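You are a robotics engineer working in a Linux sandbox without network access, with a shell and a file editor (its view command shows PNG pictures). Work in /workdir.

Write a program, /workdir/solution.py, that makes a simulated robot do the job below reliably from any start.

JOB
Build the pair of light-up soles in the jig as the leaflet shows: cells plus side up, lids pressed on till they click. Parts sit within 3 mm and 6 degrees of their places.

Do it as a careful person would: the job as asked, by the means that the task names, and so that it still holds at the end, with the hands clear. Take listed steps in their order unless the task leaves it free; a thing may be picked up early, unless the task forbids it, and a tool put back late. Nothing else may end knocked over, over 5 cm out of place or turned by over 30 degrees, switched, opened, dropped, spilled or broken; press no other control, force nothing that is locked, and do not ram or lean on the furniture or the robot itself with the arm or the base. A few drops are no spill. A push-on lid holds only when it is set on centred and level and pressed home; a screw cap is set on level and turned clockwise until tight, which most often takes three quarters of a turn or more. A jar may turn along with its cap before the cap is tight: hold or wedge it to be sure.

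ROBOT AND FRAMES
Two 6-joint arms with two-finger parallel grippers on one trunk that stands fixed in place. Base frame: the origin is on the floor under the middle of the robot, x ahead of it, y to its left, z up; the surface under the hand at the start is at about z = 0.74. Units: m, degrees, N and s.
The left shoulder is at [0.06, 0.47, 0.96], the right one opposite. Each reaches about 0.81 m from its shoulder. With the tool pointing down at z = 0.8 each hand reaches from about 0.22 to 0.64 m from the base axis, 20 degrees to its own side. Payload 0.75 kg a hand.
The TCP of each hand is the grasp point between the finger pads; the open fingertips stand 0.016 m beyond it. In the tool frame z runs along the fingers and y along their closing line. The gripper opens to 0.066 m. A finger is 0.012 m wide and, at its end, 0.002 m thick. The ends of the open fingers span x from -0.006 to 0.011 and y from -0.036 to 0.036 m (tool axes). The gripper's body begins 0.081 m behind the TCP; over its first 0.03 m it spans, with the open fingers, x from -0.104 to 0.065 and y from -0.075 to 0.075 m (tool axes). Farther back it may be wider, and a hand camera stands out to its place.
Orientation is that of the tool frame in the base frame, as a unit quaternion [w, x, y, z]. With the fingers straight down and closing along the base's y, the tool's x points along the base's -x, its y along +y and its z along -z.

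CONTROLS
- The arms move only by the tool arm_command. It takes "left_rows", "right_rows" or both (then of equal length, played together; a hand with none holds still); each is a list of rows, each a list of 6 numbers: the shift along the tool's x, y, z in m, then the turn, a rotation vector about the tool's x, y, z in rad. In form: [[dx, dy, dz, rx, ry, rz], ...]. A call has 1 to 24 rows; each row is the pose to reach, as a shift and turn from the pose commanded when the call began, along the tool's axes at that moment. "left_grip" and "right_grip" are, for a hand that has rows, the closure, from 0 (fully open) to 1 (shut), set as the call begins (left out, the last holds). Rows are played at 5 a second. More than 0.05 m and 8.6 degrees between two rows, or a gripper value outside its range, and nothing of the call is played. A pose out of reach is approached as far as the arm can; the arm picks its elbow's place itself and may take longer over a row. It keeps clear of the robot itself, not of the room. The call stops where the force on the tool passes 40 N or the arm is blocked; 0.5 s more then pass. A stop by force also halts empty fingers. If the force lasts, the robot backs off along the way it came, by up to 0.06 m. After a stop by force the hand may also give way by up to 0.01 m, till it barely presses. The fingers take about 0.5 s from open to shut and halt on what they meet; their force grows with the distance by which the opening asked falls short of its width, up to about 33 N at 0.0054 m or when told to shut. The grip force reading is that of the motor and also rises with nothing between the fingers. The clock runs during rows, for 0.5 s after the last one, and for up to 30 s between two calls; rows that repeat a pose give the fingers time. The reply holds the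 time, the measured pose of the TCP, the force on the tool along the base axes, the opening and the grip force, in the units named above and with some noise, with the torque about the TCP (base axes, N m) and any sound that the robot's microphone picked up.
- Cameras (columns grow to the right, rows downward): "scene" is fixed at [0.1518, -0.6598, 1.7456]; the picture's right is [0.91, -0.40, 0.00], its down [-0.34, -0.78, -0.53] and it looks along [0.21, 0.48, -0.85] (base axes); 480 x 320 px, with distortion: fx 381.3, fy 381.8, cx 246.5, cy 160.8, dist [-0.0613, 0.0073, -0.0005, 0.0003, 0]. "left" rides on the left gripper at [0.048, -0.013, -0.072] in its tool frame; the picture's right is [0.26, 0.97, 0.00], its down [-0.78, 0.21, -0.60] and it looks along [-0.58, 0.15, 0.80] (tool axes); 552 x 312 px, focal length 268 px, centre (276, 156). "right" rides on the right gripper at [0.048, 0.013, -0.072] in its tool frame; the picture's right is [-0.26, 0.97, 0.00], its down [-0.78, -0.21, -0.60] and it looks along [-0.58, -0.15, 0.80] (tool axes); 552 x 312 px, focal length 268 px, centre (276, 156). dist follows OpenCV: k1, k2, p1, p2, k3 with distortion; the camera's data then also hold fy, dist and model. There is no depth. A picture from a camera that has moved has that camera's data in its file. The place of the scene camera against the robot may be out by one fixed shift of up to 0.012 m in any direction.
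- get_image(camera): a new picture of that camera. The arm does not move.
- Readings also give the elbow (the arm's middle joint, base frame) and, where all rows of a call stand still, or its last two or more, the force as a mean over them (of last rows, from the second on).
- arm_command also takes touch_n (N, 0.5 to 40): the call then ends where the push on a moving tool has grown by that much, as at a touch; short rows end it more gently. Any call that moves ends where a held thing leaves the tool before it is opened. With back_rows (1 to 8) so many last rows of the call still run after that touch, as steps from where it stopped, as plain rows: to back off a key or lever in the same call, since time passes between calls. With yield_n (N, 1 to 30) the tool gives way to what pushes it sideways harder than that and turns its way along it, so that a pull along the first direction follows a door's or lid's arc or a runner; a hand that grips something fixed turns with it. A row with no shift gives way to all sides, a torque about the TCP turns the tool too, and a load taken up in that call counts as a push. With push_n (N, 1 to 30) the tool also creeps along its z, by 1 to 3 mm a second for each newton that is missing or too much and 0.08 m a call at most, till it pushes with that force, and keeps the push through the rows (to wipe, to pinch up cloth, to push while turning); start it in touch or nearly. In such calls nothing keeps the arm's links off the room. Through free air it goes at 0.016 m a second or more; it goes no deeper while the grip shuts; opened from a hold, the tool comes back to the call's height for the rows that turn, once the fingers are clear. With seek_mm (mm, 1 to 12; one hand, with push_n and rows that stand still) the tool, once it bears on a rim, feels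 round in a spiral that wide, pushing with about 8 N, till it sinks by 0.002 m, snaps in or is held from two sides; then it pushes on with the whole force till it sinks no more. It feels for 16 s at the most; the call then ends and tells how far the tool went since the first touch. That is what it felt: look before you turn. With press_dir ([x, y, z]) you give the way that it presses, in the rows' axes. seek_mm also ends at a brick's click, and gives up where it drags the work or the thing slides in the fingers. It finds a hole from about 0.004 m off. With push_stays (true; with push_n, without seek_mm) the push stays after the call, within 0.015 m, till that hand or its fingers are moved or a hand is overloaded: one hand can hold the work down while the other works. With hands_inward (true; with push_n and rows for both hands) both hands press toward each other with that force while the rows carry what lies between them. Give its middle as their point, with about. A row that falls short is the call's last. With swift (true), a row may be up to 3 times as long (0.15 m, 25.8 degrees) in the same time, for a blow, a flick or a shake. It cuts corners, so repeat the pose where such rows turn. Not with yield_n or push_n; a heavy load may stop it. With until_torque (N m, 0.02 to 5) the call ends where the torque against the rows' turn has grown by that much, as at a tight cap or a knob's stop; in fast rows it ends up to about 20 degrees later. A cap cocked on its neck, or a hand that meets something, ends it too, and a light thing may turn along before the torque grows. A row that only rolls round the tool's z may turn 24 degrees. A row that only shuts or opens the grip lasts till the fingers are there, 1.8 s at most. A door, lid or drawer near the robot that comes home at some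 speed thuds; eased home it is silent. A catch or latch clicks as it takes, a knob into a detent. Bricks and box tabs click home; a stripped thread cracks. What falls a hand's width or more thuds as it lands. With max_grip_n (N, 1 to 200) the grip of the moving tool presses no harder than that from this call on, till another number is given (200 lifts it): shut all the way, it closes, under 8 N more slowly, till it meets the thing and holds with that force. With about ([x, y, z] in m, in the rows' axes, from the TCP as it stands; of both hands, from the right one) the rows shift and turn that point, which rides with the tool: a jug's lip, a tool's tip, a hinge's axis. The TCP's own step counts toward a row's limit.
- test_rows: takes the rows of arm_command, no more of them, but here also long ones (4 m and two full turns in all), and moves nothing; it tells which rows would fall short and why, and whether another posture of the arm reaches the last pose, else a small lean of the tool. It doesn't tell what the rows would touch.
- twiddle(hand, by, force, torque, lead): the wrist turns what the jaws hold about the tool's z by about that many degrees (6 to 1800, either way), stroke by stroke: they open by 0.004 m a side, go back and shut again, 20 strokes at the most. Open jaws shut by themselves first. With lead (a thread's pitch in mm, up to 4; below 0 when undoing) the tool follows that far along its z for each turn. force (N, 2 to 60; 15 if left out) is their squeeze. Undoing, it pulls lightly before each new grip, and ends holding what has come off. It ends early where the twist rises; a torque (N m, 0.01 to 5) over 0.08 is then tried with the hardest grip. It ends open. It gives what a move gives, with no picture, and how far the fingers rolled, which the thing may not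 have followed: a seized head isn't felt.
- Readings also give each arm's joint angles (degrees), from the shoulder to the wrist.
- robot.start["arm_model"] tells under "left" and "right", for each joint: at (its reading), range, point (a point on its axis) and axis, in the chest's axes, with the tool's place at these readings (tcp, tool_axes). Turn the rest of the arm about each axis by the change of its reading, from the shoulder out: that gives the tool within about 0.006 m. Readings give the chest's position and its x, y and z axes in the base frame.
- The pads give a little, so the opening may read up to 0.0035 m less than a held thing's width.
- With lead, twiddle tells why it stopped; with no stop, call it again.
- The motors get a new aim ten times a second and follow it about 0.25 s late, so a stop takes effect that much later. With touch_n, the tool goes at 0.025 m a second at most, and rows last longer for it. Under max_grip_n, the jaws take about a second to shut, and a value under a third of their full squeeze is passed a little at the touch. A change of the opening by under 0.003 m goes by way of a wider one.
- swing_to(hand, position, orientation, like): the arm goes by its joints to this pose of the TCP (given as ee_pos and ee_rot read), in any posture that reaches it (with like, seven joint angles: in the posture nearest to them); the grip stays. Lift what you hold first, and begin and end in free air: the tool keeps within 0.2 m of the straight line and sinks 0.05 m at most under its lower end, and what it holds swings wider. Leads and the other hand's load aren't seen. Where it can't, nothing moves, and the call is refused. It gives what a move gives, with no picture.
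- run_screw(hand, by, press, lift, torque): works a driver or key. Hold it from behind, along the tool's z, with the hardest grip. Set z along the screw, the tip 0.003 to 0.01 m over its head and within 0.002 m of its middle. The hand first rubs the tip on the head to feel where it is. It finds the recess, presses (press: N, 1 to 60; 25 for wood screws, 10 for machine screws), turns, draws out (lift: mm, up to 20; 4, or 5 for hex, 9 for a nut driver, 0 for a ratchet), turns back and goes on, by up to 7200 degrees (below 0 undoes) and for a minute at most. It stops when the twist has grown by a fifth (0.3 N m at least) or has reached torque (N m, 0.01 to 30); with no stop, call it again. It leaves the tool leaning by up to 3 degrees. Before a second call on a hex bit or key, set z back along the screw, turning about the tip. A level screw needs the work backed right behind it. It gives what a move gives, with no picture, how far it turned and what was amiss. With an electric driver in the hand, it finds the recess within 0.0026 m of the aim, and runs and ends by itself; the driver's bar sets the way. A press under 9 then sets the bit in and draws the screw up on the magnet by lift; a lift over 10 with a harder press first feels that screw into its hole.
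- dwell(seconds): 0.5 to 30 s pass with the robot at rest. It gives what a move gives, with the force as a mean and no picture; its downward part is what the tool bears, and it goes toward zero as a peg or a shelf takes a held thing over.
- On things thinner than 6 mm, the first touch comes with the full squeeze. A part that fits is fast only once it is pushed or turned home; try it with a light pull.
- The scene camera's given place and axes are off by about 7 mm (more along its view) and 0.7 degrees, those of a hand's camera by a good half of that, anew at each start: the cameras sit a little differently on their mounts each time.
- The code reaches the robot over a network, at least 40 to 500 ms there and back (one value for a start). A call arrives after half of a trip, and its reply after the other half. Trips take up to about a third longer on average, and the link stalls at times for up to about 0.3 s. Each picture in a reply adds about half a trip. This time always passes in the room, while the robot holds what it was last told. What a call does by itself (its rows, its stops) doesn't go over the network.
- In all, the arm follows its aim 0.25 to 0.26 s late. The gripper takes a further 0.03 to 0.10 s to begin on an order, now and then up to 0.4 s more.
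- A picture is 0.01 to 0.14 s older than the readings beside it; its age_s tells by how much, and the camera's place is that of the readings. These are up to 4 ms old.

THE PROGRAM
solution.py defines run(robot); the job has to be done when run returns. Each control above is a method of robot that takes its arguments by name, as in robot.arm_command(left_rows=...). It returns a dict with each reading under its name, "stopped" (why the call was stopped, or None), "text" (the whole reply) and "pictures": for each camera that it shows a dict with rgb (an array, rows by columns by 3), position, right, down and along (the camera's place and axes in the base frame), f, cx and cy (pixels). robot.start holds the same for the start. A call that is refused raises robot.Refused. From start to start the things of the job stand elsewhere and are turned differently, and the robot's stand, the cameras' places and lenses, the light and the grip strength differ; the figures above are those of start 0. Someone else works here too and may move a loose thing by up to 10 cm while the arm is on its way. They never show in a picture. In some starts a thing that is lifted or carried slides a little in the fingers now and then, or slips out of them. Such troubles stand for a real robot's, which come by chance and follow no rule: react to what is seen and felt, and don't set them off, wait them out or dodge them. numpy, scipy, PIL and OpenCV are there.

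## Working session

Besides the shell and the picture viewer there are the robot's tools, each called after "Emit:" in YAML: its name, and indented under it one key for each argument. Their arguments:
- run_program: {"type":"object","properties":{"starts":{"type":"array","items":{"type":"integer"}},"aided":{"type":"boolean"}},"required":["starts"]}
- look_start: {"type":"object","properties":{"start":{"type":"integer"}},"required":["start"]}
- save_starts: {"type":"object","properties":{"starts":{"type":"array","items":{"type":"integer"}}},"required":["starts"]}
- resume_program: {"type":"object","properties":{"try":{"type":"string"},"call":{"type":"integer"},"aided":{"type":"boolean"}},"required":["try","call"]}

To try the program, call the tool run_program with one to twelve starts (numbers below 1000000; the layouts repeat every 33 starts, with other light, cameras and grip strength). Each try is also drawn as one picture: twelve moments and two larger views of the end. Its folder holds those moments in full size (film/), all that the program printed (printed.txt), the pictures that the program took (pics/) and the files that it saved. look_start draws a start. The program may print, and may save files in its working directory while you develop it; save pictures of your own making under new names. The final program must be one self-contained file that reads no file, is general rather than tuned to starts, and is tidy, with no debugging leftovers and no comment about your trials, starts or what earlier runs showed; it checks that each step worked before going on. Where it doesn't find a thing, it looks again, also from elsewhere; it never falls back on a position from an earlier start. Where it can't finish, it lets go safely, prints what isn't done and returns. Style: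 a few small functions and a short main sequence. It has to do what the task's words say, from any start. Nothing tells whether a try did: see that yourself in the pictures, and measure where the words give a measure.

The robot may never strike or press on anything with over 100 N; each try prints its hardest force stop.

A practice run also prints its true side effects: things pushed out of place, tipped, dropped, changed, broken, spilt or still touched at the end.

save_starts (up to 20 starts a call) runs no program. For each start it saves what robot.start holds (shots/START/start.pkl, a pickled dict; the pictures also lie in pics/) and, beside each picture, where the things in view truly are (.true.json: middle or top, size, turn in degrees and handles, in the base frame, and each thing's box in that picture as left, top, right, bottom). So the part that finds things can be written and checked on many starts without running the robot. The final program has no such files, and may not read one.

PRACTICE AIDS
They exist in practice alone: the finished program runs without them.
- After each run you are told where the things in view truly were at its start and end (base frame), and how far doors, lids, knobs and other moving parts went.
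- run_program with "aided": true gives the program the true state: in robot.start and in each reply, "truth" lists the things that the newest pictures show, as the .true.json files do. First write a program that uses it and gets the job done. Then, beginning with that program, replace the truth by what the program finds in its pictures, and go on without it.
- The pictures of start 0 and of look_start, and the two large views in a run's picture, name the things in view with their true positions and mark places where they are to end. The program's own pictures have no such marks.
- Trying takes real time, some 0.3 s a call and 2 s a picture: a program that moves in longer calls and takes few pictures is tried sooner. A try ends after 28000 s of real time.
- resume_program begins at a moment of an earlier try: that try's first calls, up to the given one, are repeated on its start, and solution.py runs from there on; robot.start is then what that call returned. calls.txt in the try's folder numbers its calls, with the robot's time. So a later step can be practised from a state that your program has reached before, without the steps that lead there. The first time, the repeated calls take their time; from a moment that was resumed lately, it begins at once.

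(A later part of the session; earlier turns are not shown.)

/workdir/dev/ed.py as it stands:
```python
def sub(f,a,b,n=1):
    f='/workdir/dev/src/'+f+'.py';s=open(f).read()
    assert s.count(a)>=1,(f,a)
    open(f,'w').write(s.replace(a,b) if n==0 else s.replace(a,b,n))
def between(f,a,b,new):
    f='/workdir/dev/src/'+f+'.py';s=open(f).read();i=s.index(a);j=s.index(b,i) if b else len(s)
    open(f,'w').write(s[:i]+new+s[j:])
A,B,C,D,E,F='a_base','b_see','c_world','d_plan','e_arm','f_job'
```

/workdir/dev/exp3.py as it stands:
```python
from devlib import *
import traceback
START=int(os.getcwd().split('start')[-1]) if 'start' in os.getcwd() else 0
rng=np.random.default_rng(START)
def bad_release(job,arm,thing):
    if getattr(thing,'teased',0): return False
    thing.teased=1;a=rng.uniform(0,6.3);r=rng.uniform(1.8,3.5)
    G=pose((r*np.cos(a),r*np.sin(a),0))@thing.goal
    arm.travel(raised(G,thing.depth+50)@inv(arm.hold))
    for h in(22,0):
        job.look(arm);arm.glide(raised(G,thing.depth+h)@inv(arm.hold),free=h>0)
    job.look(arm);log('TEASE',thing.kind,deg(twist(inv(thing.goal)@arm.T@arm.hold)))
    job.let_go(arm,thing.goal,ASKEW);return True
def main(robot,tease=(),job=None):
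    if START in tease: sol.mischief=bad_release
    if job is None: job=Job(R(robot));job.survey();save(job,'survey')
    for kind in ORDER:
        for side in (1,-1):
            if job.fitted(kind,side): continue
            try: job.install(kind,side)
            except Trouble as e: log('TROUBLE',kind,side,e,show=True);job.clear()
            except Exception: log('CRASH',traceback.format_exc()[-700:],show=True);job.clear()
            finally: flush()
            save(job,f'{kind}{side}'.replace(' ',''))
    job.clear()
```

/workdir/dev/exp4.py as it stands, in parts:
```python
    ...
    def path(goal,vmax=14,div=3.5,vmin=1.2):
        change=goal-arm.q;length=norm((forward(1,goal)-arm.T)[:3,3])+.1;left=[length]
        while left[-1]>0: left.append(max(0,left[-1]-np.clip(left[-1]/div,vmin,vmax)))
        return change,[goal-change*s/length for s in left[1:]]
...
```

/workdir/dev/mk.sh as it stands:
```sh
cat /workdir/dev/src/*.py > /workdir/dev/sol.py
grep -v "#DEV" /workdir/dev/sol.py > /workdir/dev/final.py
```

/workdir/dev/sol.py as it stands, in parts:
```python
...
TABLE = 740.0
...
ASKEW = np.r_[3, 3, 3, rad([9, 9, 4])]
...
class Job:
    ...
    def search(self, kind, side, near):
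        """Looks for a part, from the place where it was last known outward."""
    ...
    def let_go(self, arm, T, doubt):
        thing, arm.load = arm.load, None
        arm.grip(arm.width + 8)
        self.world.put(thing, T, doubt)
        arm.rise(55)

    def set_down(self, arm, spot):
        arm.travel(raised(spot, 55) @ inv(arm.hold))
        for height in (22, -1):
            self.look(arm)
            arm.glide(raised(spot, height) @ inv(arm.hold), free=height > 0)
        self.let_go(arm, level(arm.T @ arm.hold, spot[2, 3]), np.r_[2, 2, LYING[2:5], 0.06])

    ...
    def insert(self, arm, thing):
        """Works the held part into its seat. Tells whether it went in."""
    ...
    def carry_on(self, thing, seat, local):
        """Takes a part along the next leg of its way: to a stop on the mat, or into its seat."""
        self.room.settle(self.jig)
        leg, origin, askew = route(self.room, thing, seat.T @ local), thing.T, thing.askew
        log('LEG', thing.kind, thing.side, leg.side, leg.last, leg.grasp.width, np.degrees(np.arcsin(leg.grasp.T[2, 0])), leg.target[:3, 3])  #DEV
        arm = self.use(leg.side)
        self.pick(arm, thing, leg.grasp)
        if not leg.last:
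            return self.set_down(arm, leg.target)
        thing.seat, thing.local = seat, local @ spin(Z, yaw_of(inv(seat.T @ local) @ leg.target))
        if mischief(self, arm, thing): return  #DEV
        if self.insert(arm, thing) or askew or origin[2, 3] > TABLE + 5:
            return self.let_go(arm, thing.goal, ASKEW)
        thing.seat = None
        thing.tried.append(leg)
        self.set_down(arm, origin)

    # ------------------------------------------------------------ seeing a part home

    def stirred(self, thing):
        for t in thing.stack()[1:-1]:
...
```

```bash
cd /workdir; python3 - <<'E'
import sys;sys.path.insert(0,'/workdir/dev')
from ed import *
sub(F,'''        if mischief(self, arm, thing): return  #DEV
        if self.insert(arm, thing) or askew or origin[2, 3] > TABLE + 5:
            return self.let_go(arm, thing.goal, ASKEW)
        thing.seat = None
        thing.tried.append(leg)
        self.set_down(arm, origin)
''','''        if mischief(self, arm, thing): return  #DEV
        with suppress(Lost):
            if not (self.insert(arm, thing) or askew or origin[2, 3] > TABLE + 5):
                thing.seat = None
                thing.tried.append(leg)
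                return self.set_down(arm, origin)
        if not thing.seat:
            raise Lost
        self.let_go(arm, thing.goal, ASKEW)
''')
E
sh dev/mk.sh; cat solution.py
```

```text
import sys; sys.path.insert(0,'/workdir/dev')
from exp3 import *
def run(robot): main(robot,tease=(4,11))
```

Emit:
run_program:
  starts: [8,22,10,3,4,11]
  aided: true

```text
start 8: the program ran to its end; ended at 1150 s after 679 calls; force stops 0; side effects: none; picture: runs/018_start8/film.png
truly, at the start (base frame, m): left outsole middle [0.468, 0.252, 0.747], turned -89.0 degrees; left midsole middle [0.335, -0.351, 0.749], turned 20.0 degrees; left toe cushion middle [0.297, 0.048, 0.744], turned -117.0 degrees; shank middle [0.67, 0.404, 0.744], turned 3.0 degrees; heel light middle [0.68, 0.181, 0.748], turned -17.0 degrees; coin cell middle [0.622, 0.373, 0.758], turned -89.0 degrees; right outsole middle [0.602, -0.147, 0.747], turned -86.0 degrees; right midsole middle [0.482, 0.423, 0.749], turned -174.0 degrees; right ball cushion middle [0.36, -0.123, 0.744], turned 2.0 degrees; right toe cushion middle [0.699, 0.463, 0.744], turned 15.0 degrees; shank middle [0.29, -0.108, 0.744], turned 54.0 degrees; heel light middle [0.46, -0.198, 0.748], turned 112.0 degrees; coin cell middle [0.673, -0.26, 0.758], turned -83.0 degrees; cell lid middle [0.665, 0.075, 0.745], turned 11.0 degrees; cell lid middle [0.452, -0.111, 0.745], turned 136.0 degrees; cell rest middle [0.622, 0.373, 0.748], turned -89.0 degrees
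truly, at the end (base frame, m): left outsole middle [0.485, 0.077, 0.755], turned -90.0 degrees; left midsole middle [0.485, 0.076, 0.761], turned -90.0 degrees; left ball cushion middle [0.515, 0.076, 0.768], turned -90.0 degrees; left toe cushion middle [0.553, 0.076, 0.768], turned -91.0 degrees; shank middle [0.472, 0.076, 0.769], turned -89.0 degrees; heel light middle [0.426, 0.076, 0.76], turned -89.0 degrees; coin cell middle [0.427, 0.076, 0.763], turned -158.0 degrees; right outsole middle [0.485, -0.028, 0.755], turned -90.0 degrees; right midsole middle [0.485, -0.028, 0.761], turned -90.0 degrees; right ball cushion middle [0.516, -0.029, 0.768], turned -91.0 degrees; right toe cushion middle [0.553, -0.028, 0.768], turned -91.0 degrees; shank middle [0.472, -0.028, 0.769], turned -90.0 degrees; heel light middle [0.426, -0.027, 0.76], turned 90.0 degrees; cell lid middle [0.665, 0.075, 0.745], turned 11.0 degrees; cell lid middle [0.426, -0.027, 0.77], turned 132.0 degrees; cell rest middle [0.622, 0.373, 0.748], turned -90.0 degrees
TROUBLE lid 1 the lid is out of reach

start 22: the program ran to its end; ended at 1483 s after 795 calls; force stops 0; side effects: none; picture: runs/018_start22/film.png
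truly, at the start (base frame, m): left outsole middle [0.636, 0.337, 0.747], turned -177.0 degrees; left midsole middle [0.521, -0.122, 0.749], turned -83.0 degrees; left ball cushion middle [0.298, 0.189, 0.744], turned -51.0 degrees; left toe cushion middle [0.319, -0.212, 0.744], turned -176.0 degrees; shank middle [0.63, 0.634, 0.744], turned 119.0 degrees; heel light middle [0.659, 0.559, 0.748], turned 178.0 degrees; right outsole middle [0.406, -0.006, 0.747], turned -87.0 degrees; right midsole middle [0.376, 0.327, 0.749], turned 86.0 degrees; right ball cushion middle [0.671, 0.14, 0.744], turned 73.0 degrees; right toe cushion middle [0.432, 0.574, 0.744], turned -45.0 degrees; shank middle [0.296, -0.276, 0.744], turned 59.0 degrees; heel light middle [0.677, -0.141, 0.748], turned -61.0 degrees; coin cell middle [0.629, -0.211, 0.758], turned -71.0 degrees; cell lid middle [0.589, 0.574, 0.745], turned 8.0 degrees; cell lid middle [0.522, -0.299, 0.745], turned 99.0 degrees; cell rest middle [0.629, -0.211, 0.748], turned -71.0 degrees
truly, at the end (base frame, m): left outsole middle [0.486, 0.227, 0.755], turned -90.0 degrees; left midsole middle [0.487, 0.227, 0.761], turned -90.0 degrees; left ball cushion middle [0.517, 0.227, 0.768], turned -89.0 degrees; left toe cushion middle [0.555, 0.228, 0.768], turned -88.0 degrees; shank middle [0.474, 0.227, 0.769], turned 90.0 degrees; heel light middle [0.428, 0.226, 0.76], turned 90.0 degrees; right outsole middle [0.485, 0.122, 0.755], turned -89.0 degrees; right midsole middle [0.486, 0.122, 0.761], turned -89.0 degrees; right ball cushion middle [0.671, 0.14, 0.744], turned 73.0 degrees; right toe cushion middle [0.554, 0.123, 0.768], turned -89.0 degrees; shank middle [0.473, 0.122, 0.769], turned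 91.0 degrees; heel light middle [0.427, 0.122, 0.76], turned -89.0 degrees; cell lid middle [0.428, 0.226, 0.77], turned -22.0 degrees; cell lid middle [0.427, 0.122, 0.77], turned -173.0 degrees; cell rest middle [0.497, 0.491, 0.748], turned -82.0 degrees; football boot of junior size middle [0.485, -0.79, 0.774], turned 98.0 degrees
TROUBLE ball cushion -1 the ball cushion is out of reach
TROUBLE toe cushion -1 the toe cushion is out of reach

start 10: the program ran to its end; ended at 2180 s after 1151 calls; force stops 0; side effects: none; picture: runs/018_start10/film.png
truly, at the start (base frame, m): left outsole middle [0.632, 0.2, 0.747], turned -103.0 degrees; left midsole middle [0.6, -0.275, 0.749], turned -88.0 degrees; left ball cushion middle [0.427, 0.209, 0.744], turned 178.0 degrees; left toe cushion middle [0.4, -0.431, 0.744], turned -89.0 degrees; shank middle [0.375, 0.32, 0.744], turned 37.0 degrees; heel light middle [0.524, 0.402, 0.748], turned 155.0 degrees; coin cell middle [0.749, 0.304, 0.758], turned -90.0 degrees; right outsole middle [0.682, -0.107, 0.747], turned -18.0 degrees; right midsole middle [0.574, 0.319, 0.749], turned -85.0 degrees; right ball cushion middle [0.33, -0.39, 0.744], turned 80.0 degrees; right toe cushion middle [0.363, 0.024, 0.744], turned 86.0 degrees; shank middle [0.422, -0.313, 0.744], turned 89.0 degrees; heel light middle [0.385, -0.265, 0.748], turned 175.0 degrees; coin cell middle [0.58, -0.36, 0.758], turned -106.0 degrees; cell lid middle [0.617, 0.447, 0.745], turned 166.0 degrees; cell lid middle [0.357, -0.152, 0.745], turned 113.0 degrees
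truly, at the end (base frame, m): left outsole middle [0.534, 0.077, 0.755], turned -90.0 degrees; left midsole middle [0.534, 0.077, 0.761], turned -90.0 degrees; left ball cushion middle [0.564, 0.077, 0.768], turned -90.0 degrees; left toe cushion middle [0.602, 0.077, 0.768], turned -91.0 degrees; shank middle [0.521, 0.077, 0.769], turned 89.0 degrees; heel light middle [0.475, 0.077, 0.76], turned 89.0 degrees; right outsole middle [0.535, -0.028, 0.755], turned -90.0 degrees; right midsole middle [0.535, -0.028, 0.761], turned -90.0 degrees; right ball cushion middle [0.565, -0.028, 0.768], turned -90.0 degrees; right toe cushion middle [0.381, 0.061, 0.744], turned -137.0 degrees; shank middle [0.522, -0.026, 0.772], turned -99.0 degrees; heel light middle [0.477, -0.028, 0.76], turned -90.0 degrees; cell lid middle [0.475, 0.077, 0.77], turned 142.0 degrees; cell lid middle [0.477, -0.028, 0.77], turned 23.0 degrees; cell rest middle [0.577, -0.373, 0.748], turned -106.0 degrees
TROUBLE toe cushion -1 the toe cushion won't go in
TROUBLE shank -1 the shank is out of reach

start 3: the program ran to its end; ended at 705 s after 401 calls; force stops 0; side effects: none; picture: runs/018_start3/film.png
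truly, at the start (base frame, m): left outsole middle [0.41, 0.457, 0.747], turned -10.0 degrees; left midsole middle [0.491, -0.137, 0.749], turned 84.0 degrees; left ball cushion middle [0.719, 0.276, 0.744], turned -178.0 degrees; left toe cushion middle [0.554, -0.26, 0.744], turned 161.0 degrees; shank middle [0.473, 0.616, 0.744], turned -106.0 degrees; heel light middle [0.733, 0.402, 0.748], turned -19.0 degrees; coin cell middle [0.546, 0.525, 0.758], turned -96.0 degrees; right outsole middle [0.584, 0.006, 0.747], turned 93.0 degrees; right midsole middle [0.581, 0.406, 0.749], turned -82.0 degrees; right ball cushion middle [0.401, -0.013, 0.744], turned 178.0 degrees; right toe cushion middle [0.352, 0.236, 0.744], turned -52.0 degrees; shank middle [0.573, -0.324, 0.744], turned -151.0 degrees; heel light middle [0.356, -0.124, 0.748], turned -89.0 degrees; coin cell middle [0.689, -0.173, 0.758], turned -55.0 degrees; cell lid middle [0.65, 0.543, 0.745], turned 83.0 degrees; cell lid middle [0.486, -0.28, 0.745], turned 145.0 degrees
truly, at the end (base frame, m): left outsole middle [0.535, 0.227, 0.755], turned -90.0 degrees; left midsole middle [0.526, -0.197, 0.749], turned 89.0 degrees; left ball cushion middle [0.719, 0.276, 0.744], turned -178.0 degrees; left toe cushion middle [0.554, -0.26, 0.744], turned 161.0 degrees; shank middle [0.473, 0.616, 0.744], turned -106.0 degrees; heel light middle [0.733, 0.402, 0.748], turned -19.0 degrees; right outsole middle [0.535, 0.122, 0.755], turned -90.0 degrees; right midsole middle [0.535, 0.122, 0.761], turned -89.0 degrees; right ball cushion middle [0.564, 0.122, 0.768], turned -90.0 degrees; right toe cushion middle [0.603, 0.124, 0.768], turned -90.0 degrees; shank middle [0.521, 0.123, 0.769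], turned 91.0 degrees; heel light middle [0.476, 0.122, 0.76], turned -89.0 degrees; coin cell middle [0.689, -0.173, 0.758], turned -55.0 degrees; cell lid middle [0.65, 0.543, 0.745], turned 83.0 degrees; cell lid middle [0.476, 0.122, 0.77], turned 38.0 degrees; cell rest middle [0.546, 0.525, 0.748], turned -96.0 degrees
TROUBLE midsole 1 the midsole is out of reach
TROUBLE ball cushion 1 the midsole must go in first
TROUBLE toe cushion 1 the midsole must go in first
TROUBLE shank 1 the midsole must go in first
TROUBLE heel light 1 the midsole must go in first
TROUBLE cell 1 the heel light must go in first
TROUBLE lid 1 the heel light must go in first

start 4: the program ran to its end; ended at 2511 s after 1382 calls; force stops 0; side effects: none; picture: runs/018_start4/film.png
truly, at the start (base frame, m): left outsole middle [0.563, 0.115, 0.747], turned -93.0 degrees; left midsole middle [0.406, -0.519, 0.749], turned -82.0 degrees; left ball cushion middle [0.306, 0.206, 0.744], turned -83.0 degrees; left toe cushion middle [0.597, -0.305, 0.744], turned -118.0 degrees; shank middle [0.28, -0.015, 0.744], turned -26.0 degrees; heel light middle [0.372, 0.277, 0.748], turned -178.0 degrees; coin cell middle [0.646, 0.316, 0.758], turned -93.0 degrees; right outsole middle [0.45, -0.359, 0.747], turned -77.0 degrees; right midsole middle [0.51, 0.261, 0.749], turned -63.0 degrees; right ball cushion middle [0.614, -0.115, 0.744], turned 9.0 degrees; right toe cushion middle [0.389, 0.093, 0.744], turned -169.0 degrees; shank middle [0.622, -0.49, 0.744], turned -15.0 degrees; heel light middle [0.289, -0.285, 0.748], turned -81.0 degrees; cell lid middle [0.317, 0.363, 0.745], turned -105.0 degrees; cell lid middle [0.661, -0.416, 0.745], turned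 80.0 degrees; cell rest middle [0.563, -0.47, 0.748], turned -65.0 degrees
truly, at the end (base frame, m): left outsole middle [0.434, -0.022, 0.755], turned -90.0 degrees; left midsole middle [0.434, -0.022, 0.761], turned -89.0 degrees; left ball cushion middle [0.465, -0.022, 0.768], turned -89.0 degrees; left toe cushion middle [0.503, -0.022, 0.768], turned -88.0 degrees; shank middle [0.422, -0.023, 0.769], turned -90.0 degrees; heel light middle [0.376, -0.023, 0.76], turned -90.0 degrees; right outsole middle [0.436, -0.127, 0.755], turned -90.0 degrees; right midsole middle [0.437, -0.127, 0.761], turned -91.0 degrees; right ball cushion middle [0.467, -0.127, 0.768], turned -91.0 degrees; right toe cushion middle [0.505, -0.127, 0.768], turned -89.0 degrees; shank middle [0.423, -0.126, 0.769], turned -91.0 degrees; heel light middle [0.376, -0.125, 0.769], turned 90.0 degrees; coin cell middle [0.563, -0.47, 0.758], turned -65.0 degrees; cell lid middle [0.376, -0.023, 0.77], turned 20.0 degrees; cell lid middle [0.661, -0.416, 0.745], turned 80.0 degrees; cell rest middle [0.563, -0.47, 0.748], turned -65.0 degrees
TROUBLE heel light -1 no heel light is to be found
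TROUBLE cell -1 the heel light must go in first
TROUBLE lid -1 the heel light must go in first

start 11: the program ran to its end; ended at 2513 s after 1347 calls; force stops 0; side effects: none; picture: runs/018_start11/film.png
truly, at the start (base frame, m): left outsole middle [0.487, 0.209, 0.747], turned -93.0 degrees; left midsole middle [0.32, -0.313, 0.749], turned -83.0 degrees; left ball cushion middle [0.316, 0.257, 0.744], turned 51.0 degrees; left toe cushion middle [0.311, -0.141, 0.744], turned -130.0 degrees; shank middle [0.241, 0.078, 0.744], turned 121.0 degrees; heel light middle [0.251, 0.341, 0.748], turned -122.0 degrees; right outsole middle [0.462, -0.162, 0.747], turned -92.0 degrees; right midsole middle [0.47, 0.322, 0.749], turned -95.0 degrees; right ball cushion middle [0.247, -0.03, 0.744], turned -11.0 degrees; right toe cushion middle [0.4, 0.427, 0.744], turned 135.0 degrees; shank middle [0.465, -0.449, 0.744], turned 152.0 degrees; heel light middle [0.63, -0.391, 0.748], turned -10.0 degrees; coin cell middle [0.506, -0.331, 0.758], turned -63.0 degrees; cell lid middle [0.607, -0.145, 0.745], turned 93.0 degrees; cell rest middle [0.506, -0.331, 0.748], turned -63.0 degrees; sole leaflet middle [0.75, -0.037, 0.873], turned -92.0 degrees
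truly, at the end (base frame, m): left outsole middle [0.434, 0.077, 0.755], turned -90.0 degrees; left midsole middle [0.435, 0.077, 0.761], turned -89.0 degrees; left ball cushion middle [0.465, 0.077, 0.768], turned -89.0 degrees; left toe cushion middle [0.504, 0.077, 0.768], turned -89.0 degrees; shank middle [0.422, 0.077, 0.769], turned -90.0 degrees; heel light middle [0.376, 0.076, 0.76], turned 91.0 degrees; right outsole middle [0.436, -0.027, 0.755], turned -90.0 degrees; right midsole middle [0.437, -0.027, 0.761], turned -90.0 degrees; right ball cushion middle [0.467, -0.028, 0.768], turned -91.0 degrees; right toe cushion middle [0.505, -0.028, 0.768], turned -91.0 degrees; shank middle [0.423, -0.027, 0.769], turned -90.0 degrees; heel light middle [0.378, -0.026, 0.76], turned 90.0 degrees; cell lid middle [0.376, 0.076, 0.77], turned 88.0 degrees; cell lid middle [0.378, -0.026, 0.77], turned 146.0 degrees; cell rest middle [0.506, -0.331, 0.748], turned -63.0 degrees; cell rest middle [0.639, 0.414, 0.748], turned -72.0 degrees
```

```bash
cd /workdir/runs; for s in 8 22 3; do echo == $s; grep -E "MOUNT|SURVEY|LEG|TRIAL|inspect|NUDGE|LOST|TROUBLE|CRASH|REPLY" 018_start$s/log.txt | sed -e 's/  */ /g' | cut -c1-150 | grep -vE "TRIAL .* OK" | awk '{ if ($3=="inspect") print $1,$3,$4,$5,$6,$7,$8,$9,$10,$11, $(NF-6),$(NF-5),$(NF-2),$NF; else print }' | head -70; done
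```

```text
== 8
[21 30] MOUNT 1.00 [-1.8 1.3 -4.6 -0. -0.1 -0. ]
[42 69] MOUNT 1.00 [-0.1 2.7 -4.2 0. -0.1 -0. ]
[42 69] SURVEY 122222222 []
[42 69] LEG outsole 1 1 True 62.26 6.00 [484. 79.3 747.8]
[74 inspect outsole [9.4 9. 9. 9. 9. 9. 9. proud 0.13 z8-22 tilt0>
[74 129] LEG outsole -1 -1 True 61.22 6.00 [484.3 -25. 747.8]
[106 inspect outsole [9.4 9. 9. 9. 9. 9. 9. proud 0.05 z8-22 tilt0>
[106 183] LEG midsole 1 -1 False 55.58 12.00 [420. 35. 761.9]
[126 220] LEG midsole 1 1 True 55.58 6.00 [484.7 78.6 752. ]
[165 inspect midsole [9.5 9.1 9.1 9.1 9.1 9.1 9.1 proud -0.15 z12-30 tilt0>
[165 285] LEG midsole -1 1 True 54.47 12.00 [484.7 -24.8 751.9]
[182 312] LOST midsole <481 437 z0-18 yaw-175 tilt0>
[184 314] LEG midsole -1 1 True 54.47 12.00 [484.7 -24.7 751.9]
[217 inspect midsole [9.6 3.1 9.2 9.2 9.2 9.2 9.2 proud 0.10 z12-30 tilt0>
[217 368] LEG ball cushion 1 1 True 26.36 12.00 [515.7 79.3 764.2]
[243 inspect ball cushion [9.2 8.8 8.8 8.8 8.8 8.8 proud -0.11 z24-33 tilt0>
[243 413] LEG ball cushion -1 -1 True 26.36 18.00 [515.9 -26.2 764.2]
[270 inspect ball cushion [9.7 9.3 9.3 9.3 9.3 9.3 proud -0.08 z24-33 tilt0>
[270 460] LEG toe cushion 1 1 True 29.86 18.00 [553. 80.6 764.3]
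[299 inspect toe cushion [9.4 3. 5.3 6.5 5.8 5.1 proud -0.26 z24-33 tilt0>
[299 508] LEG toe cushion -1 1 False 30.59 18.00 [320. 35. 740.]
[326 556] LEG toe cushion -1 -1 True 29.86 30.00 [552.2 -26. 764.3]
[354 inspect toe cushion [9.5 5.3 5.6 8. 9.1 9.1 proud -0.38 z24-33 tilt0>
[354 601] LEG shank 1 1 True 39.80 -12.00 [472.2 78.8 764.1]
[375 635] TRIAL shank no proud 5.1 depth 5.9 lift 4.1 [ 0.8 1.2 4.6 0.5 -2.2 -0.2] <474 75 z29-38 yaw-90 tilt1>
[383 649] TRIAL shank no proud 6.6 depth 5.9 lift 4.6 [ 1.1 1.6 4.5 2.9 -8.9 1.7] <474 75 z28-38 yaw-90 tilt2>
[391 662] TRIAL shank no proud 5.2 depth 5.9 lift 5.5 [ 0.1 1.4 5. 0.4 -0.8 0.3] <473 76 z28-39 yaw-89 tilt4>
[400 677] LEG shank 1 1 True 41.06 -12.00 [472.2 79. 764.1]
[426 inspect shank [9.5 9. 7.1 9.1 9.1 9. 6.4 proud 0.35 z24-33 tilt0>
[426 717] LEG shank -1 -1 True 16.01 -6.00 [470.7 -25.5 764.2]
[445 751] TRIAL shank no proud 6.3 depth 5.9 lift 5.4 [ 0.5 0.8 5.4 2.3 -1. -0.6] <471 -28 z28-37 yaw-91 tilt0>
[453 764] TRIAL shank no proud 6.3 depth 5.9 lift 5.4 [ 0.7 0.8 5.5 1.7 -2.1 0.1] <472 -28 z28-37 yaw-91 tilt1>
[461 777] TRIAL shank no proud 6.3 depth 5.9 lift 5.3 [ 0.8 0.7 5.7 0.7 -2.4 0.3] <472 -28 z28-37 yaw-90 tilt1>
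[470 794] LEG shank -1 -1 True 41.07 -6.00 [470.7 -26. 764.2]
[498 inspect shank [9.6 9. 8.8 9.2 9.2 9. 8.2 proud 0.42 z24-33 tilt0>
[498 843] LEG heel light 1 1 True 36.90 30.00 [426.1 77.8 751.8]
[532 inspect heel light [7.9 1.8 3.6 2.2 3.1 3. proud 1.60 z12-29 tilt0>
[532 908] LEG heel light -1 -1 True 36.90 6.00 [425. -26. 751.9]
[559 inspect heel light [7.9 2. 3.3 2.9 2.6 2.6 proud 1.81 z12-29 tilt0>
[559 953] LEG cell 1 1 True 19.78 6.00 [425.3 78.7 760.8]
[589 inspect cell [9.5 7.7 4.7 6.2 6.3 5.6 5.9 proud 0.16 z21-24 tilt0>
[589 1006] LEG cell -1 -1 True 19.78 18.00 [425.3 -26.7 760.9]
[617 1052] LOST cell <673 -260 z16-19 yaw-83 tilt0>
[620 1056] LEG cell -1 -1 True 19.78 18.00 [425.3 -26.8 760.9]
[639 1083] TRIAL cell no proud 12.4 depth 7.5 lift 7.6 [ 2.4 3.5 9.4 -15.3 8.8 -0.3] <431 -26 z28-38 yaw-54 tilt17>
[656 inspect cell [9.5 8.1 5.5 5.6 5.1 5.3 6.3 proud -0.07 z21-24 tilt0>
[656 1110] TROUBLE lid 1 the lid is out of reach
[658 1116] LEG lid -1 -1 True 25.29 6.00 [426.1 -24.6 765.2]
[674 1141] REPLY None ['heard: snap']
== 22
[21 35] MOUNT 1.00 [-0.4 -1.2 -2.7 -0. 0. -0.3]
[42 77] MOUNT 1.00 [-1.8 -2.1 7.3 -0. 0. 0.2]
[42 77] SURVEY 122222222 []
[42 77] LEG outsole 1 1 True 62.26 6.00 [492.5 221.2 747.9]
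[77 inspect outsole [9.6 9.2 9.2 9.2 9.2 9.2 9.2 proud 0.04 z8-22 tilt0>
[77 149] LEG outsole -1 1 True 62.26 6.00 [492. 116.3 747.7]
[105 inspect outsole [9.7 9.3 9.3 9.3 9.3 9.3 9.3 proud 0.06 z8-22 tilt0>
[105 198] LEG midsole 1 -1 False 55.58 6.00 [320. 35. 740.]
[128 244] LEG midsole 1 1 True 55.58 6.00 [493.1 220.6 751.8]
[134 256] LOST midsole <327 -21 z0-18 yaw-3 tilt0>
[137 260] LEG midsole 1 1 True 55.58 6.00 [493.2 220.6 751.8]
[163 inspect midsole [9.4 9. 9. 9. 9. 9. 9. proud 0.27 z12-30 tilt0>
[163 307] LEG midsole -1 1 True 55.58 6.00 [492.9 115.2 751.9]
[191 inspect midsole [9.7 1.8 9.3 9.3 9.3 9.3 9.3 proud -0.02 z12-30 tilt0>
[191 361] LEG ball cushion 1 1 True 52.01 -0.00 [523.8 220.8 764. ]
[208 392] TRIAL ball cushion no proud -0.5 depth 5.9 lift 0.0 [-1.2 2.7 -1.8 5.4 1.1 -0. ] <515 228 z25-35 yaw-89 tilt1>
[225 inspect ball cushion [9.4 9. 9. 9. 9. 9. proud -0.11 z24-33 tilt0>
[225 424] TROUBLE ball cushion -1 the ball cushion is out of reach
[228 433] LEG toe cushion 1 -1 False 29.86 6.00 [280. 10. 740.]
[246 463] LEG toe cushion 1 1 True 29.86 6.00 [560.7 220.2 764. ]
[275 inspect toe cushion [9.3 5.6 5.8 5.7 6.1 5.7 proud 0.32 z24-33 tilt0>
[275 519] LEG toe cushion -1 1 True 49.00 -6.00 [560.7 114.8 764.1]
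[294 554] TRIAL toe cushion no proud 5.3 depth 5.9 lift 3.7 [ 1.1 -0.4 5.1 -0.3 -0.2 -0.2] <551 123 z29-39 yaw-88 tilt1>
[304 572] REPLY None ['left hand out of reach, approached as far as the arm can: row 5 (row 5: joint 2 at its end (1 is at the shoulder); short by 0.0
[311 inspect toe cushion [6. 3.9 3.9 3.9 4. 3.9 proud -0.28 z24-33 tilt0>
[311 585] LOST toe cushion <553 124 z24-33 yaw-89 tilt0>
[320 inspect toe cushion [6.4] [-0.9 2.1 -8.4 9.3 -4. proud None z24-33 tilt0>
[320 602] TROUBLE toe cushion -1 the toe cushion is out of reach
[322 607] LEG shank 1 1 False 16.01 24.00 [480. 310. 740.]
[342 644] LEG shank 1 1 True 39.80 -0.00 [479.5 221.2 764. ]
[364 684] TRIAL shank no proud 5.1 depth 5.9 lift 4.3 [-0.6 -0.9 4.8 -0.7 0.3 0.2] <472 225 z29-38 yaw90 tilt1>
[372 698] TRIAL shank no proud 5.2 depth 5.9 lift 4.3 [-1. -1.4 5. -0.6 0.4 -0. ] <472 225 z29-38 yaw90 tilt1>
[389 inspect shank [9.1 7.7 7.1 7.6 8.3 8.3 7.7 proud 0.42 z24-33 tilt0>
[389 729] LEG shank -1 -1 False 39.80 6.00 [280. 10. 740.]
[408 766] LEG shank -1 1 True 39.80 -0.00 [480.6 116.3 764.1]
[426 802] TRIAL shank no proud 6.8 depth 5.9 lift 5.5 [-1.5 -0.2 4.9 0.4 12.9 0.1] <471 123 z27-37 yaw90 tilt3>
[434 817] TRIAL shank no proud 5.5 depth 5.9 lift 5.0 [ 0.1 0.2 5.4 -0.2 -0.6 -0.3] <470 124 z26-39 yaw90 tilt14>
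[442 831] TRIAL shank no proud 5.6 depth 5.9 lift 5.0 [ 0. 0.1 5.5 -0.2 -0.1 0.1] <471 125 z26-39 yaw90 tilt13>
[451 850] LEG shank -1 1 True 16.01 -0.00 [479.2 116.7 764. ]
[469 882] TRIAL shank no proud 6.1 depth 5.9 lift 4.9 [ 0.7 -0.7 4.9 -3. -1.7 0.3] <471 124 z27-36 yaw91 tilt1>
[487 inspect shank [9.5 9. 7.6 9.1 9.1 9. 6.8 proud 0.29 z24-33 tilt0>
[487 915] LEG heel light 1 1 True 36.90 6.00 [434.6 219.6 751.7]
[523 inspect heel light [7.3 1.3 3.8 2. 1.8 3. proud 1.15 z12-29 tilt0>
[523 977] LEG heel light -1 -1 False 32.17 36.00 [340. 85. 740.]
[534 1001] LOST heel light <679 -137 z0-17 yaw-44 tilt0>
[537 1005] LEG heel light -1 -1 False 30.90 42.00 [340. 85. 740.]
[560 1045] LEG heel light -1 1 True 30.90 -0.00 [432.9 116.2 751.7]
[588 inspect heel light [8.1 1.2 2.9 2.2 2.8 2.2 proud 1.80 z12-29 tilt0>
[588 1096] LEG cell 1 1 True 19.78 -0.00 [435.7 219.3 760.9]
[616 inspect cell [9.8 7.7 6.5 6.5 6.4 6.1 6.4 proud 0.22 z21-24 tilt0>
[616 1147] LEG cell -1 -1 False 19.78 12.00 [280. -15. 740.]
[637 1188] LEG cell -1 1 True 19.78 -0.00 [432.4 116.5 760.7]
[654 1219] TRIAL cell no proud 12.4 depth 7.5 lift 7.2 [ -2.1 -2.8 9.3 -18.1 4.6 0.1] <424 120 z27-37 yaw-179 tilt19>
[662 1232] TRIAL cell no proud 13.4 depth 7.5 lift 7.1 [ -2.8 -2.5 10.2 -18.8 -0.5 -0.4] <423 121 z28-38 yaw-178 tilt19>
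[670 1246] TRIAL cell no proud 12.2 depth 7.5 lift 7.2 [ -2.9 -3.8 9.1 -18. 4.4 -0.2] <423 120 z27-37 yaw-179 tilt19>
[678 1260] LEG cell -1 1 True 19.78 -0.00 [432.1 117.5 760.8]
[697 1294] TRIAL cell no proud 13.2 depth 7.5 lift 7.2 [ 1.6 2.9 10.1 17.8 5.2 -0.1] <423 122 z27-39 yaw-18 tilt18>
[716 inspect cell [8. 7.4 6.4 5.3 5.2 5.5 5.5 proud 1.29 z21-24 tilt0>
[716 1329] LEG lid 1 1 True 25.29 6.00 [436.5 219.1 765. ]
[748 inspect lid [8.5 8.1 8. 8. 8. 8. 8. proud 1.19 z26-36 tilt0>
[755 1401] REPLY None ['heard: snap']
[756 1403] LEG lid -1 -1 True 25.30 30.00 [433.6 116. 765.1]
[783 inspect lid [8.1 7.7 7.7 7.7 7.7 7.7 7.7 proud 1.11 z26-36 tilt0>
[792 1476] REPLY None ['heard: snap']
== 3
[21 32] MOUNT 1.00 [-3.6 5.5 1. 0. 0.1 0.1]
[42 72] MOUNT 1.00 [ 2.2 -1.9 -0.1 -0. 0.1 0.2]
[42 72] SURVEY 112222322 []
[42 72] LEG outsole 1 1 True 62.26 6.00 [531.7 221.2 747.9]
[71 inspect outsole [8.8 8.4 8.4 8.4 8.4 8.5 8.5 proud 0.09 z8-22 tilt0>
[71 127] LEG outsole -1 1 False 2.91 30.00 [400. 360. 740.]
[89 158] LEG outsole -1 1 True 62.26 6.00 [530.9 116.7 747.8]
[119 inspect outsole [8.9 8.5 8.5 8.5 8.5 8.5 8.5 proud -0.01 z8-22 tilt0>
[119 210] LEG midsole 1 1 False 6.60 36.00 [420. 335. 740.]
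[123 220] LOST midsole <516 -180 z0-18 yaw88 tilt0>
[127 225] TROUBLE midsole 1 the midsole is out of reach
[129 232] LEG midsole -1 1 True 55.58 6.00 [530.6 117.2 752. ]
[156 inspect midsole [9.4 2.3 9. 9. 9. 9. 9. proud -0.10 z12-30 tilt0>
[156 279] TROUBLE ball cushion 1 the midsole must go in first
[159 286] LEG ball cushion -1 1 True 52.01 12.00 [561.1 116.6 764.2]
[189 inspect ball cushion [9.5 9.1 9.1 9.1 9.1 9.1 proud -0.30 z24-33 tilt0>
[189 338] TROUBLE toe cushion 1 the midsole must go in first
[192 344] LEG toe cushion -1 1 True 49.00 12.00 [598.6 115.6 764.2]
[221 inspect toe cushion [9.3 5.8 5.4 5.5 6. 5.8 proud -0.15 z24-33 tilt0>
[221 394] TROUBLE shank 1 the midsole must go in first
[224 401] LEG shank -1 -1 False 16.01 6.00 [320. 10. 740.]
[234 418] LOST shank <574 -325 z0-9 yaw-153 tilt0>
[237 422] LEG shank -1 -1 False 16.01 6.00 [320. 10. 740.]
[245 436] LOST shank <574 -326 z0-9 yaw-155 tilt0>
[248 440] LEG shank -1 -1 False 16.01 6.00 [320. 10. 740.]
[266 471] LEG shank -1 1 True 39.80 -0.00 [517.8 117.2 764. ]
[293 inspect shank [9.8 9.2 8.3 9.2 9.4 9.2 8.1 proud 0.30 z24-33 tilt0>
[293 519] TROUBLE heel light 1 the midsole must go in first
[295 524] LEG heel light -1 1 True 36.90 24.00 [471.6 118.4 751.8]
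[330 inspect heel light [8.6 2.1 4.2 2.3 2.7 2.6 proud 1.81 z12-29 tilt0>
[330 581] TROUBLE cell 1 the heel light must go in first
[333 588] LEG cell -1 1 True 19.78 6.00 [471.1 118.1 760.8]
[359 inspect cell [9.6 7.3 6.1 5.2 5. 5.3 4.9 proud 0.20 z21-24 tilt0>
[359 631] TROUBLE lid 1 the heel light must go in first
[361 637] LEG lid -1 -1 False 25.30 6.00 [320. 10. 740.]
[379 665] LEG lid -1 1 True 25.30 6.00 [472.1 116.3 765. ]
[396 695] REPLY None ['heard: snap']
```

```bash
cd /workdir; cat > dev/lg.py <<'E'
import sys,re
run=sys.argv[1];a=int(sys.argv[2]) if len(sys.argv)>2 else 0;b=int(sys.argv[3]) if len(sys.argv)>3 else 99999
keys=sys.argv[4] if len(sys.argv)>4 else 'LEG|TRIAL|TEASE|inspect|NUDGE|LOST|TROUBLE|CRASH|REPLY'
import glob
for l in open(glob.glob(f'/workdir/runs/{run}')[0]+'/log.txt'):
    m=re.match(r'\[(\d+) \d+\] (\w+)(.*)',l)
    if not m or not a<=int(m[1])<=b or not re.fullmatch(keys,m[2]): continue
    s=re.sub(r' +',' ',m[3]).replace('[ ','[').replace(' ]',']').replace('. ',' ').replace(' tilt',' t').replace(' yaw',' y').replace(' cushion','').replace('heel light','heel')
    if m[2]=='inspect':
        sh=re.search(r'\[(.*?)\]',s);v=[float(x) for x in sh[1].split()];k=max(range(len(v)),key=v.__getitem__)
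        s=s[:sh.start()]+f'{v[0]}/{v[k]}'+s[sh.end():]
    if m[2]=='LEG': s=re.sub(r'\.\d+','',s)
    print(m[1],m[2]+s[:170])
E
python3 dev/lg.py 018_start10 260 1200 | awk '/toe|shank|TROU|LOST|NUD/' | head -75
```

```text
272 LEG toe 1 -1 False 29 6 [360 -40 740.]
290 LEG toe 1 1 True 29 36 [605 80 764]
315 TRIAL toe OK proud 4.1 depth 5.9 lift 2.1 [-0.5 -0.4 3.2 0.4 -2.2 -0.7] <601 79 z25-38 y-90 t4>
324 inspect toe 9.5/9.5 [-0.2 0.1 -0.3 -0 -0.2 -0.1] proud -0.17 <602 79 z24-33 y-90 t0>
324 LEG toe -1 1 False 29 6 [320 60 740.]
342 LEG toe -1 -1 True 30 42 [606 -26 764]
352 LOST toe <316 69 z0-9 y-72 t0>
355 LEG toe -1 -1 True 30 42 [606 -26 764]
363 LOST toe <317 73 z0-9 y-88 t0>
366 LEG toe -1 1 False 29 6 [380 60 740.]
383 LEG toe -1 -1 True 30 42 [606 -26 764]
394 LOST toe <378 62 z0-9 y-136 t0>
397 LEG toe -1 -1 True 30 42 [606 -26 764]
405 LOST toe <382 66 z0-9 y-153 t0>
408 LEG toe -1 -1 True 30 42 [606 -26 764]
419 LOST toe <387 68 z0-9 y-169 t0>
422 LEG toe -1 1 False 29 6 [320 60 740.]
453 LEG toe -1 -1 True 30 42 [606 -26 764]
466 LOST toe <315 62 z0-9 y-77 t0>
469 LEG toe -1 -1 True 30 42 [606 -26 764]
477 LOST toe <317 69 z0-9 y-89 t0>
480 LEG toe -1 1 False 29 6 [380 60 740.]
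497 LEG toe -1 -1 True 30 42 [606 -26 764]
508 LOST toe <381 61 z0-9 y-137 t0>
511 TROUBLE toe -1 the toe won't go in
515 LEG shank 1 1 True 16 -6 [524 79 764.]
532 TRIAL shank no proud 6.8 depth 5.9 lift 5.4 [0.4 -1.2 5.4 -4.1 -0.4 1.2] <521 78 z27-36 y91 t0>
540 TRIAL shank no proud 7.0 depth 5.9 lift 5.6 [0.5 -1.2 6 -2.5 -1.7 0.6] <521 78 z27-37 y90 t2>
548 TRIAL shank no proud 5.6 depth 5.9 lift 4.7 [0.7 1.4 5.1 -0.7 -1.9 -0.2] <523 77 z27-37 y90 t1>
556 LEG shank 1 1 True 39 -6 [524 79 764.]
573 TRIAL shank no proud 6.3 depth 5.9 lift 4.7 [1.2 0.5 4.5 0.3 -12.2 0.1] <521 78 z27-36 y-90 t1>
581 TRIAL shank no proud 5.1 depth 5.9 lift 4.6 [-0.1 -0.8 5 0.2 0.2 -0.1] <522 77 z26-38 y-90 t12>
589 TRIAL shank no proud 5.3 depth 5.9 lift 4.6 [0.2 0.6 5 -0.1 -2 0.1] <520 77 z26-38 y-90 t9>
598 LEG shank 1 1 True 16 -6 [524 78 764.]
616 TRIAL shank no proud 5.9 depth 5.9 lift 5.8 [-0.6 0.7 5.8 -0.3 0 0.8] <522 78 z24-38 y-90 t6>
624 TRIAL shank no proud 7.4 depth 5.9 lift 5.2 [-0.5 1.4 5.3 5.5 1.7 0.8] <521 78 z26-37 y-90 t3>
632 TRIAL shank no proud 5.4 depth 5.9 lift 4.6 [-0.6 0.5 4.8 1.2 1.6 0.4] <522 78 z26-37 y-90 t2>
641 LEG shank 1 1 True 39 -12 [525 79 764.]
660 TRIAL shank no proud 5.1 depth 5.9 lift 4.0 [0.5 0.6 4.3 1.2 2.7 1.3] <522 79 z26-38 y89 t13>
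668 TRIAL shank OK proud 3.6 depth 5.9 lift 2.9 [0.9 0.5 3.5 0.3 -0.3 -0.1] <522 78 z27-37 y90 t5>
679 inspect shank 9.8/9.8 [0.1 -0.2 0.1 0 0.8 0.] proud 0.18 <522 78 z24-33 y90 t0>
679 LEG shank -1 -1 True 41 -18 [525 -26 764]
707 TRIAL shank no proud 4.9 depth 5.9 lift 2.9 [0 0.6 4.9 0.1 -0.4 0.] <523 -22 z29-39 y-109 t2>
721 inspect shank 5.4/5.9 [0.6 0.4 3 -0.3 -18.2 -0.1] proud 5.53 <522 -24 z23-42 y-108 t22>
721 LOST shank <522 -24 z23-42 y-108 t22>
730 inspect shank 0.0/0.0 [-0 0 0 -0 -0 0.] proud None <522 -24 z23-42 y-108 t22>
743 inspect shank 0.0/0.0 [-0 0 0 -0 0 0.] proud None <522 -24 z23-42 y-108 t22>
752 inspect shank 0.0/0.0 [0 -0 0 -0 -0 -0.] proud None <522 -24 z23-42 y-108 t22>
762 inspect shank 0.0/0.0 [0 0 0 0 -0 0.] proud None <522 -24 z23-42 y-108 t22>
773 inspect shank 0.0/0.0 [0 0 0 -0 -0 -0.] proud None <522 -24 z23-42 y-108 t22>
782 inspect shank 0.0/0.0 [-0 0 0 -0 -0 -0.] proud None <522 -24 z23-42 y-108 t22>
789 inspect shank 0.0/0.0 [-0 -0 0 0 -0 0.] proud None <522 78 z24-33 y90 t0>
803 inspect shank 0.0/0.0 [-0 0 -0 -0 -0 -0.] proud None <522 -24 z23-42 y-108 t22>
812 inspect shank 0.0/0.0 [0 0 0 -0 0 0.] proud None <522 -24 z23-42 y-108 t22>
859 inspect shank 7.5/7.5 [-0 -0.5 -5.4 2.7 -4 -0.4] proud None <522 -24 z23-42 y-108 t22>
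859 TROUBLE shank -1 the shank is out of reach
962 LOST cell <579 -358 z67-89 y178 t89>
1009 NUDGE cell [0.9 0.5 0.] 0.09 2.00
1027 NUDGE cell [-0.9 -0.4 -0.] 0.21 2.00
1045 NUDGE cell [-1 -0.2 -0.] 0.27 2.00
1062 NUDGE cell [-1 -0.1 -0.] 0.30 2.00
1079 NUDGE cell [-1 -0.1 -0.] 0.26 2.00
```

```bash
cd /workdir; python3 dev/lg.py 018_start4 0 2000 'TEASE|inspect|NUDGE|LOST|TROUBLE|CRASH|REPLY' | sed -E 's/\[[^]]* ([^ ]+ [^ ]+ [^ ]+)\] proud/ proud/' | cut -c1-90
```

```text
64 TEASE outsole [1.4 3.3 4.5 0.2 0.2 -0.3]
75 inspect outsole 9.4/9.4  proud 6.19 <438 -24 z7-29 y-90 t3>
84 NUDGE outsole [0.7 -0.7 -0.] 3.67 15.16
93 inspect outsole 9.2/9.2  proud 6.14 <438 -24 z7-29 y-90 t3>
99 NUDGE outsole [0.7 -0.7 -0.] 3.77 15.16
108 inspect outsole 9.5/9.5  proud 5.09 <438 -24 z8-28 y-90 t2>
116 NUDGE outsole [0.8 -0.6 -0.] 3.53 9.86
124 inspect outsole 9.5/9.5  proud 5.16 <438 -24 z8-28 y-90 t2>
131 NUDGE outsole [0.8 -0.6 -0.] 3.61 9.86
139 inspect outsole 9.4/9.4  proud 5.19 <438 -24 z8-28 y-90 t2>
146 NUDGE outsole [0.8 -0.6 -0.] 3.61 9.86
154 inspect outsole 9.5/9.5  proud 5.14 <438 -24 z8-28 y-90 t2>
208 inspect outsole 9.4/9.4  proud -0.16 <435 -23 z8-22 y-90 t0>
227 TEASE outsole [0.5 2.8 5.5 0.2 0.1 -0.2]
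236 inspect outsole 9.4/9.4  proud 4.55 <437 -128 z8-27 y-90 t1>
242 NUDGE outsole [1 -0.3 -0.] 2.36 10.00
250 inspect outsole 9.5/9.5  proud 4.38 <437 -128 z8-26 y-90 t1>
256 NUDGE outsole [1 -0.3 -0.] 2.27 8.96
264 inspect outsole 9.6/9.6  proud 3.24 <436 -128 z8-26 y-90 t1>
271 NUDGE outsole [0.9 -0.4 -0.] 1.39 8.96
279 inspect outsole 9.6/9.6  proud 3.10 <436 -128 z8-25 y-90 t1>
286 NUDGE outsole [0.9 -0.4 -0.] 1.36 8.97
294 inspect outsole 9.5/9.5  proud 3.14 <436 -128 z8-25 y-90 t1>
301 NUDGE outsole [0.9 -0.4 -0.] 1.34 8.96
309 inspect outsole 9.7/9.7  proud 3.01 <436 -128 z8-25 y-90 t1>
356 inspect outsole 9.6/9.6  proud -0.05 <435 -128 z8-22 y-90 t0>
363 LOST midsole <391 -427 z0-18 y-52 t0>
384 TEASE midsole [4.5 1.8 9.6 -0.4 -0.5 -0.3]
394 inspect midsole 9.5/9.5  proud 15.58 <436 -25 z10-46 y-90 t13>
400 NUDGE midsole [0.2 -1 -0.] 4.37 13.28
409 inspect midsole 9.3/9.3  proud 11.94 <435 -23 z10-43 y-91 t9>
415 NUDGE midsole [0.2 -1 -0.] 2.48 11.57
424 inspect midsole 9.5/9.5  proud 11.96 <435 -23 z10-43 y-91 t9>
430 NUDGE midsole [0.2 -1 -0.] 2.50 11.57
439 inspect midsole 9.6/9.6  proud 11.27 <435 -23 z10-42 y-91 t9>
445 NUDGE midsole [0.2 -1 -0.] 1.94 11.57
454 inspect midsole 9.5/9.5  proud 11.19 <435 -23 z10-42 y-91 t9>
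460 NUDGE midsole [0.2 -1 -0.] 1.93 11.57
469 inspect midsole 9.5/9.5  proud 11.19 <435 -23 z10-42 y-91 t9>
477 REPLY stopped in row 6 (right hand): the held thing left the tool; the commanded pose 
477 LOST midsole <435 -25 z10-44 y-92 t10>
488 inspect midsole 9.5/9.5  proud None <435 -25 z10-44 y-92 t10>
522 TEASE midsole [1.5 0.9 11 -0.1 -0.2 0.2]
532 inspect midsole 9.5/9.5  proud 13.60 <435 -23 z10-44 y-90 t11>
538 NUDGE midsole [0.2 -1 -0.] 1.33 13.29
547 inspect midsole 9.5/9.5  proud 13.51 <435 -23 z10-44 y-90 t11>
553 NUDGE midsole [0.1 -1 -0.] 1.28 13.29
562 inspect midsole 9.5/9.5  proud 13.51 <435 -23 z10-44 y-90 t11>
568 NUDGE midsole [0.1 -1 -0.] 1.27 13.29
577 inspect midsole 9.5/9.5  proud 13.47 <435 -23 z10-44 y-90 t11>
583 NUDGE midsole [0.1 -1 -0.] 1.27 13.29
592 inspect midsole 9.5/9.5  proud 13.54 <435 -23 z10-44 y-90 t11>
598 NUDGE midsole [0.1 -1 -0.] 1.28 13.29
607 inspect midsole 9.5/9.5  proud 13.47 <435 -23 z10-44 y-90 t11>
649 inspect midsole 9.6/9.6  proud 0.20 <435 -22 z12-30 y-90 t0>
685 TEASE midsole [0.7 1.8 9.5 -0.1 -0.1 -0.1]
695 inspect midsole 9.6/9.6  proud 9.70 <436 -128 z11-41 y-90 t4>
703 NUDGE midsole [0.9 -0.5 -0.] 1.52 11.71
711 inspect midsole 9.6/9.6  proud 0.12 <435 -128 z12-30 y-90 t0>
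727 TEASE ball [2.1 3.2 7.4 0.2 0.2 0.4]
736 inspect ball 5.6/8.7  proud 6.39 <467 -23 z21-42 y-87 t15>
745 NUDGE ball [1 0.2 -0.] 2.32 9.88
753 inspect ball 7.2/8.8  proud 5.42 <465 -23 z21-41 y-88 t13>
760 NUDGE ball [1 0.2 -0.] 1.58 9.88
768 inspect ball 7.3/9.1  proud 4.88 <465 -24 z22-40 y-89 t12>
775 NUDGE ball [1 0.2 -0.] 1.28 9.89
783 inspect ball 7.2/8.9  proud 4.70 <465 -24 z22-40 y-89 t11>
790 NUDGE ball [1 0.2 -0.] 1.12 9.89
798 inspect ball 9.3/9.3  proud 0.13 <465 -24 z24-33 y-91 t0>
819 TEASE ball [-2.1 -1.2 6.2 0.4 0 0.4]
828 inspect ball 9.6/9.6  proud 4.46 <466 -127 z24-37 y-91 t5>
834 NUDGE ball [-0.1 1 0.] 0.88 4.72
843 inspect ball 9.6/9.6  proud -0.21 <465 -129 z24-33 y-90 t0>
858 TEASE toe [0.1 2.4 6.3 -0.7 -0.7 -0.]
868 inspect toe 9.1/9.1  proud 3.98 <503 -24 z24-38 y-92 t6>
874 NUDGE toe [1 -0.3 -0.] 1.31 6.43
882 inspect toe 9.5/9.5  proud -0.12 <503 -23 z24-33 y-91 t0>
898 TEASE toe [-0 4.5 6.5 0.3 -0 0.1]
907 inspect toe 9.5/9.5  proud 6.57 <506 -127 z28-39 y-90 t4>
913 NUDGE toe [1 0.2 -0.] 3.71 10.09
921 inspect toe 6.8/9.1  proud 5.86 <504 -126 z26-39 y-89 t5>
928 NUDGE toe [1 0.3 -0.] 1.80 10.09
937 inspect toe 9.4/9.4  proud -0.17 <503 -127 z24-33 y-88 t0>
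953 TEASE shank [-1.6 1.9 7.1 0.1 -0.4 -0.]
964 inspect shank 9.8/9.8  proud 0.08 <421 -23 z24-33 y-89 t0>
984 TEASE shank [3.1 -1.8 7.2 0.1 -0.1 0.1]
993 inspect shank 6.0/8.3  proud 6.20 <422 -128 z23-39 y-90 t27>
1000 NUDGE shank [0 -1 -0.] 1.03 4.72
1009 inspect shank 8.4/8.4  proud 3.04 <422 -127 z24-38 y-90 t24>
1017 NUDGE shank [0 -1 -0.] 1.03 3.00
1026 inspect shank 9.7/9.7  proud 0.32 <421 -127 z24-33 y-90 t0>
1042 TEASE heel [2.4 -1.7 19.4 0.2 0.5 0.1]
1051 inspect heel 2.9/5.3  proud 19.49 <375 -23 z17-46 y-90 t25>
1051 LOST heel <375 -23 z17-46 y-90 t25>
1061 inspect heel 9.3/9.3  proud None <375 -23 z17-46 y-90 t25>
1097 TEASE heel [-0.3 1.9 18.3 -0.3 0.1 0.1]
1107 inspect heel 8.3/8.3  proud 1.18 <376 -22 z12-29 y-90 t0>
1124 TEASE heel [0.5 3.1 18.4 -0.7 -0.1 -0.4]
1134 inspect heel 3.5/7.4  proud 20.11 <374 -127 z11-46 y91 t33>
1140 NUDGE heel [-1 -0 0.] 2.60 8.15
1150 inspect heel 2.9/7.3  proud 19.82 <376 -126 z11-46 y90 t33>
1157 NUDGE heel [-1 0 0.] 2.39 8.15
1167 inspect heel 3.5/7.4  proud 19.53 <377 -126 z11-46 y89 t32>
1174 NUDGE heel [-1 0 0.] 2.18 8.15
1184 inspect heel 3.3/7.2  proud 19.57 <377 -126 z11-46 y89 t32>
1191 NUDGE heel [-1 0 0.] 2.15 8.15
1201 inspect heel 3.2/7.1  proud 20.39 <376 -125 z11-46 y89 t34>
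1207 NUDGE heel [-1 0 0.] 2.94 12.69
1215 inspect heel 3.0/3.3  proud 15.34 <376 -125 z11-46 y90 t34>
1215 LOST heel <376 -125 z11-46 y90 t34>
1224 inspect heel 4.6/4.6  proud None <376 -125 z11-46 y90 t34>
1235 inspect heel 3.0/3.0  proud None <376 -125 z11-46 y90 t34>
1255 inspect heel 3.7/3.7  proud None <376 -125 z11-46 y90 t34>
1296 TROUBLE heel -1 no heel is to be found
1320 TEASE cell [1.7 2 8.5 0.5 0.2 0.1]
1330 inspect cell 9.2/9.2  proud -0.01 <375 -22 z21-24 y-128 t0>
1330 TROUBLE cell -1 the heel must go in first
1338 LOST lid <317 363 z0-9 y-105 t0>
1358 TEASE lid [-2.3 0.2 5.9 -0.7 0 0.1]
1368 inspect lid 8.9/8.9  proud 1.31 <376 -22 z26-36 y20 t0>
1375 REPLY None ['heard: snap']
1376 TROUBLE lid -1 the heel must go in first
```

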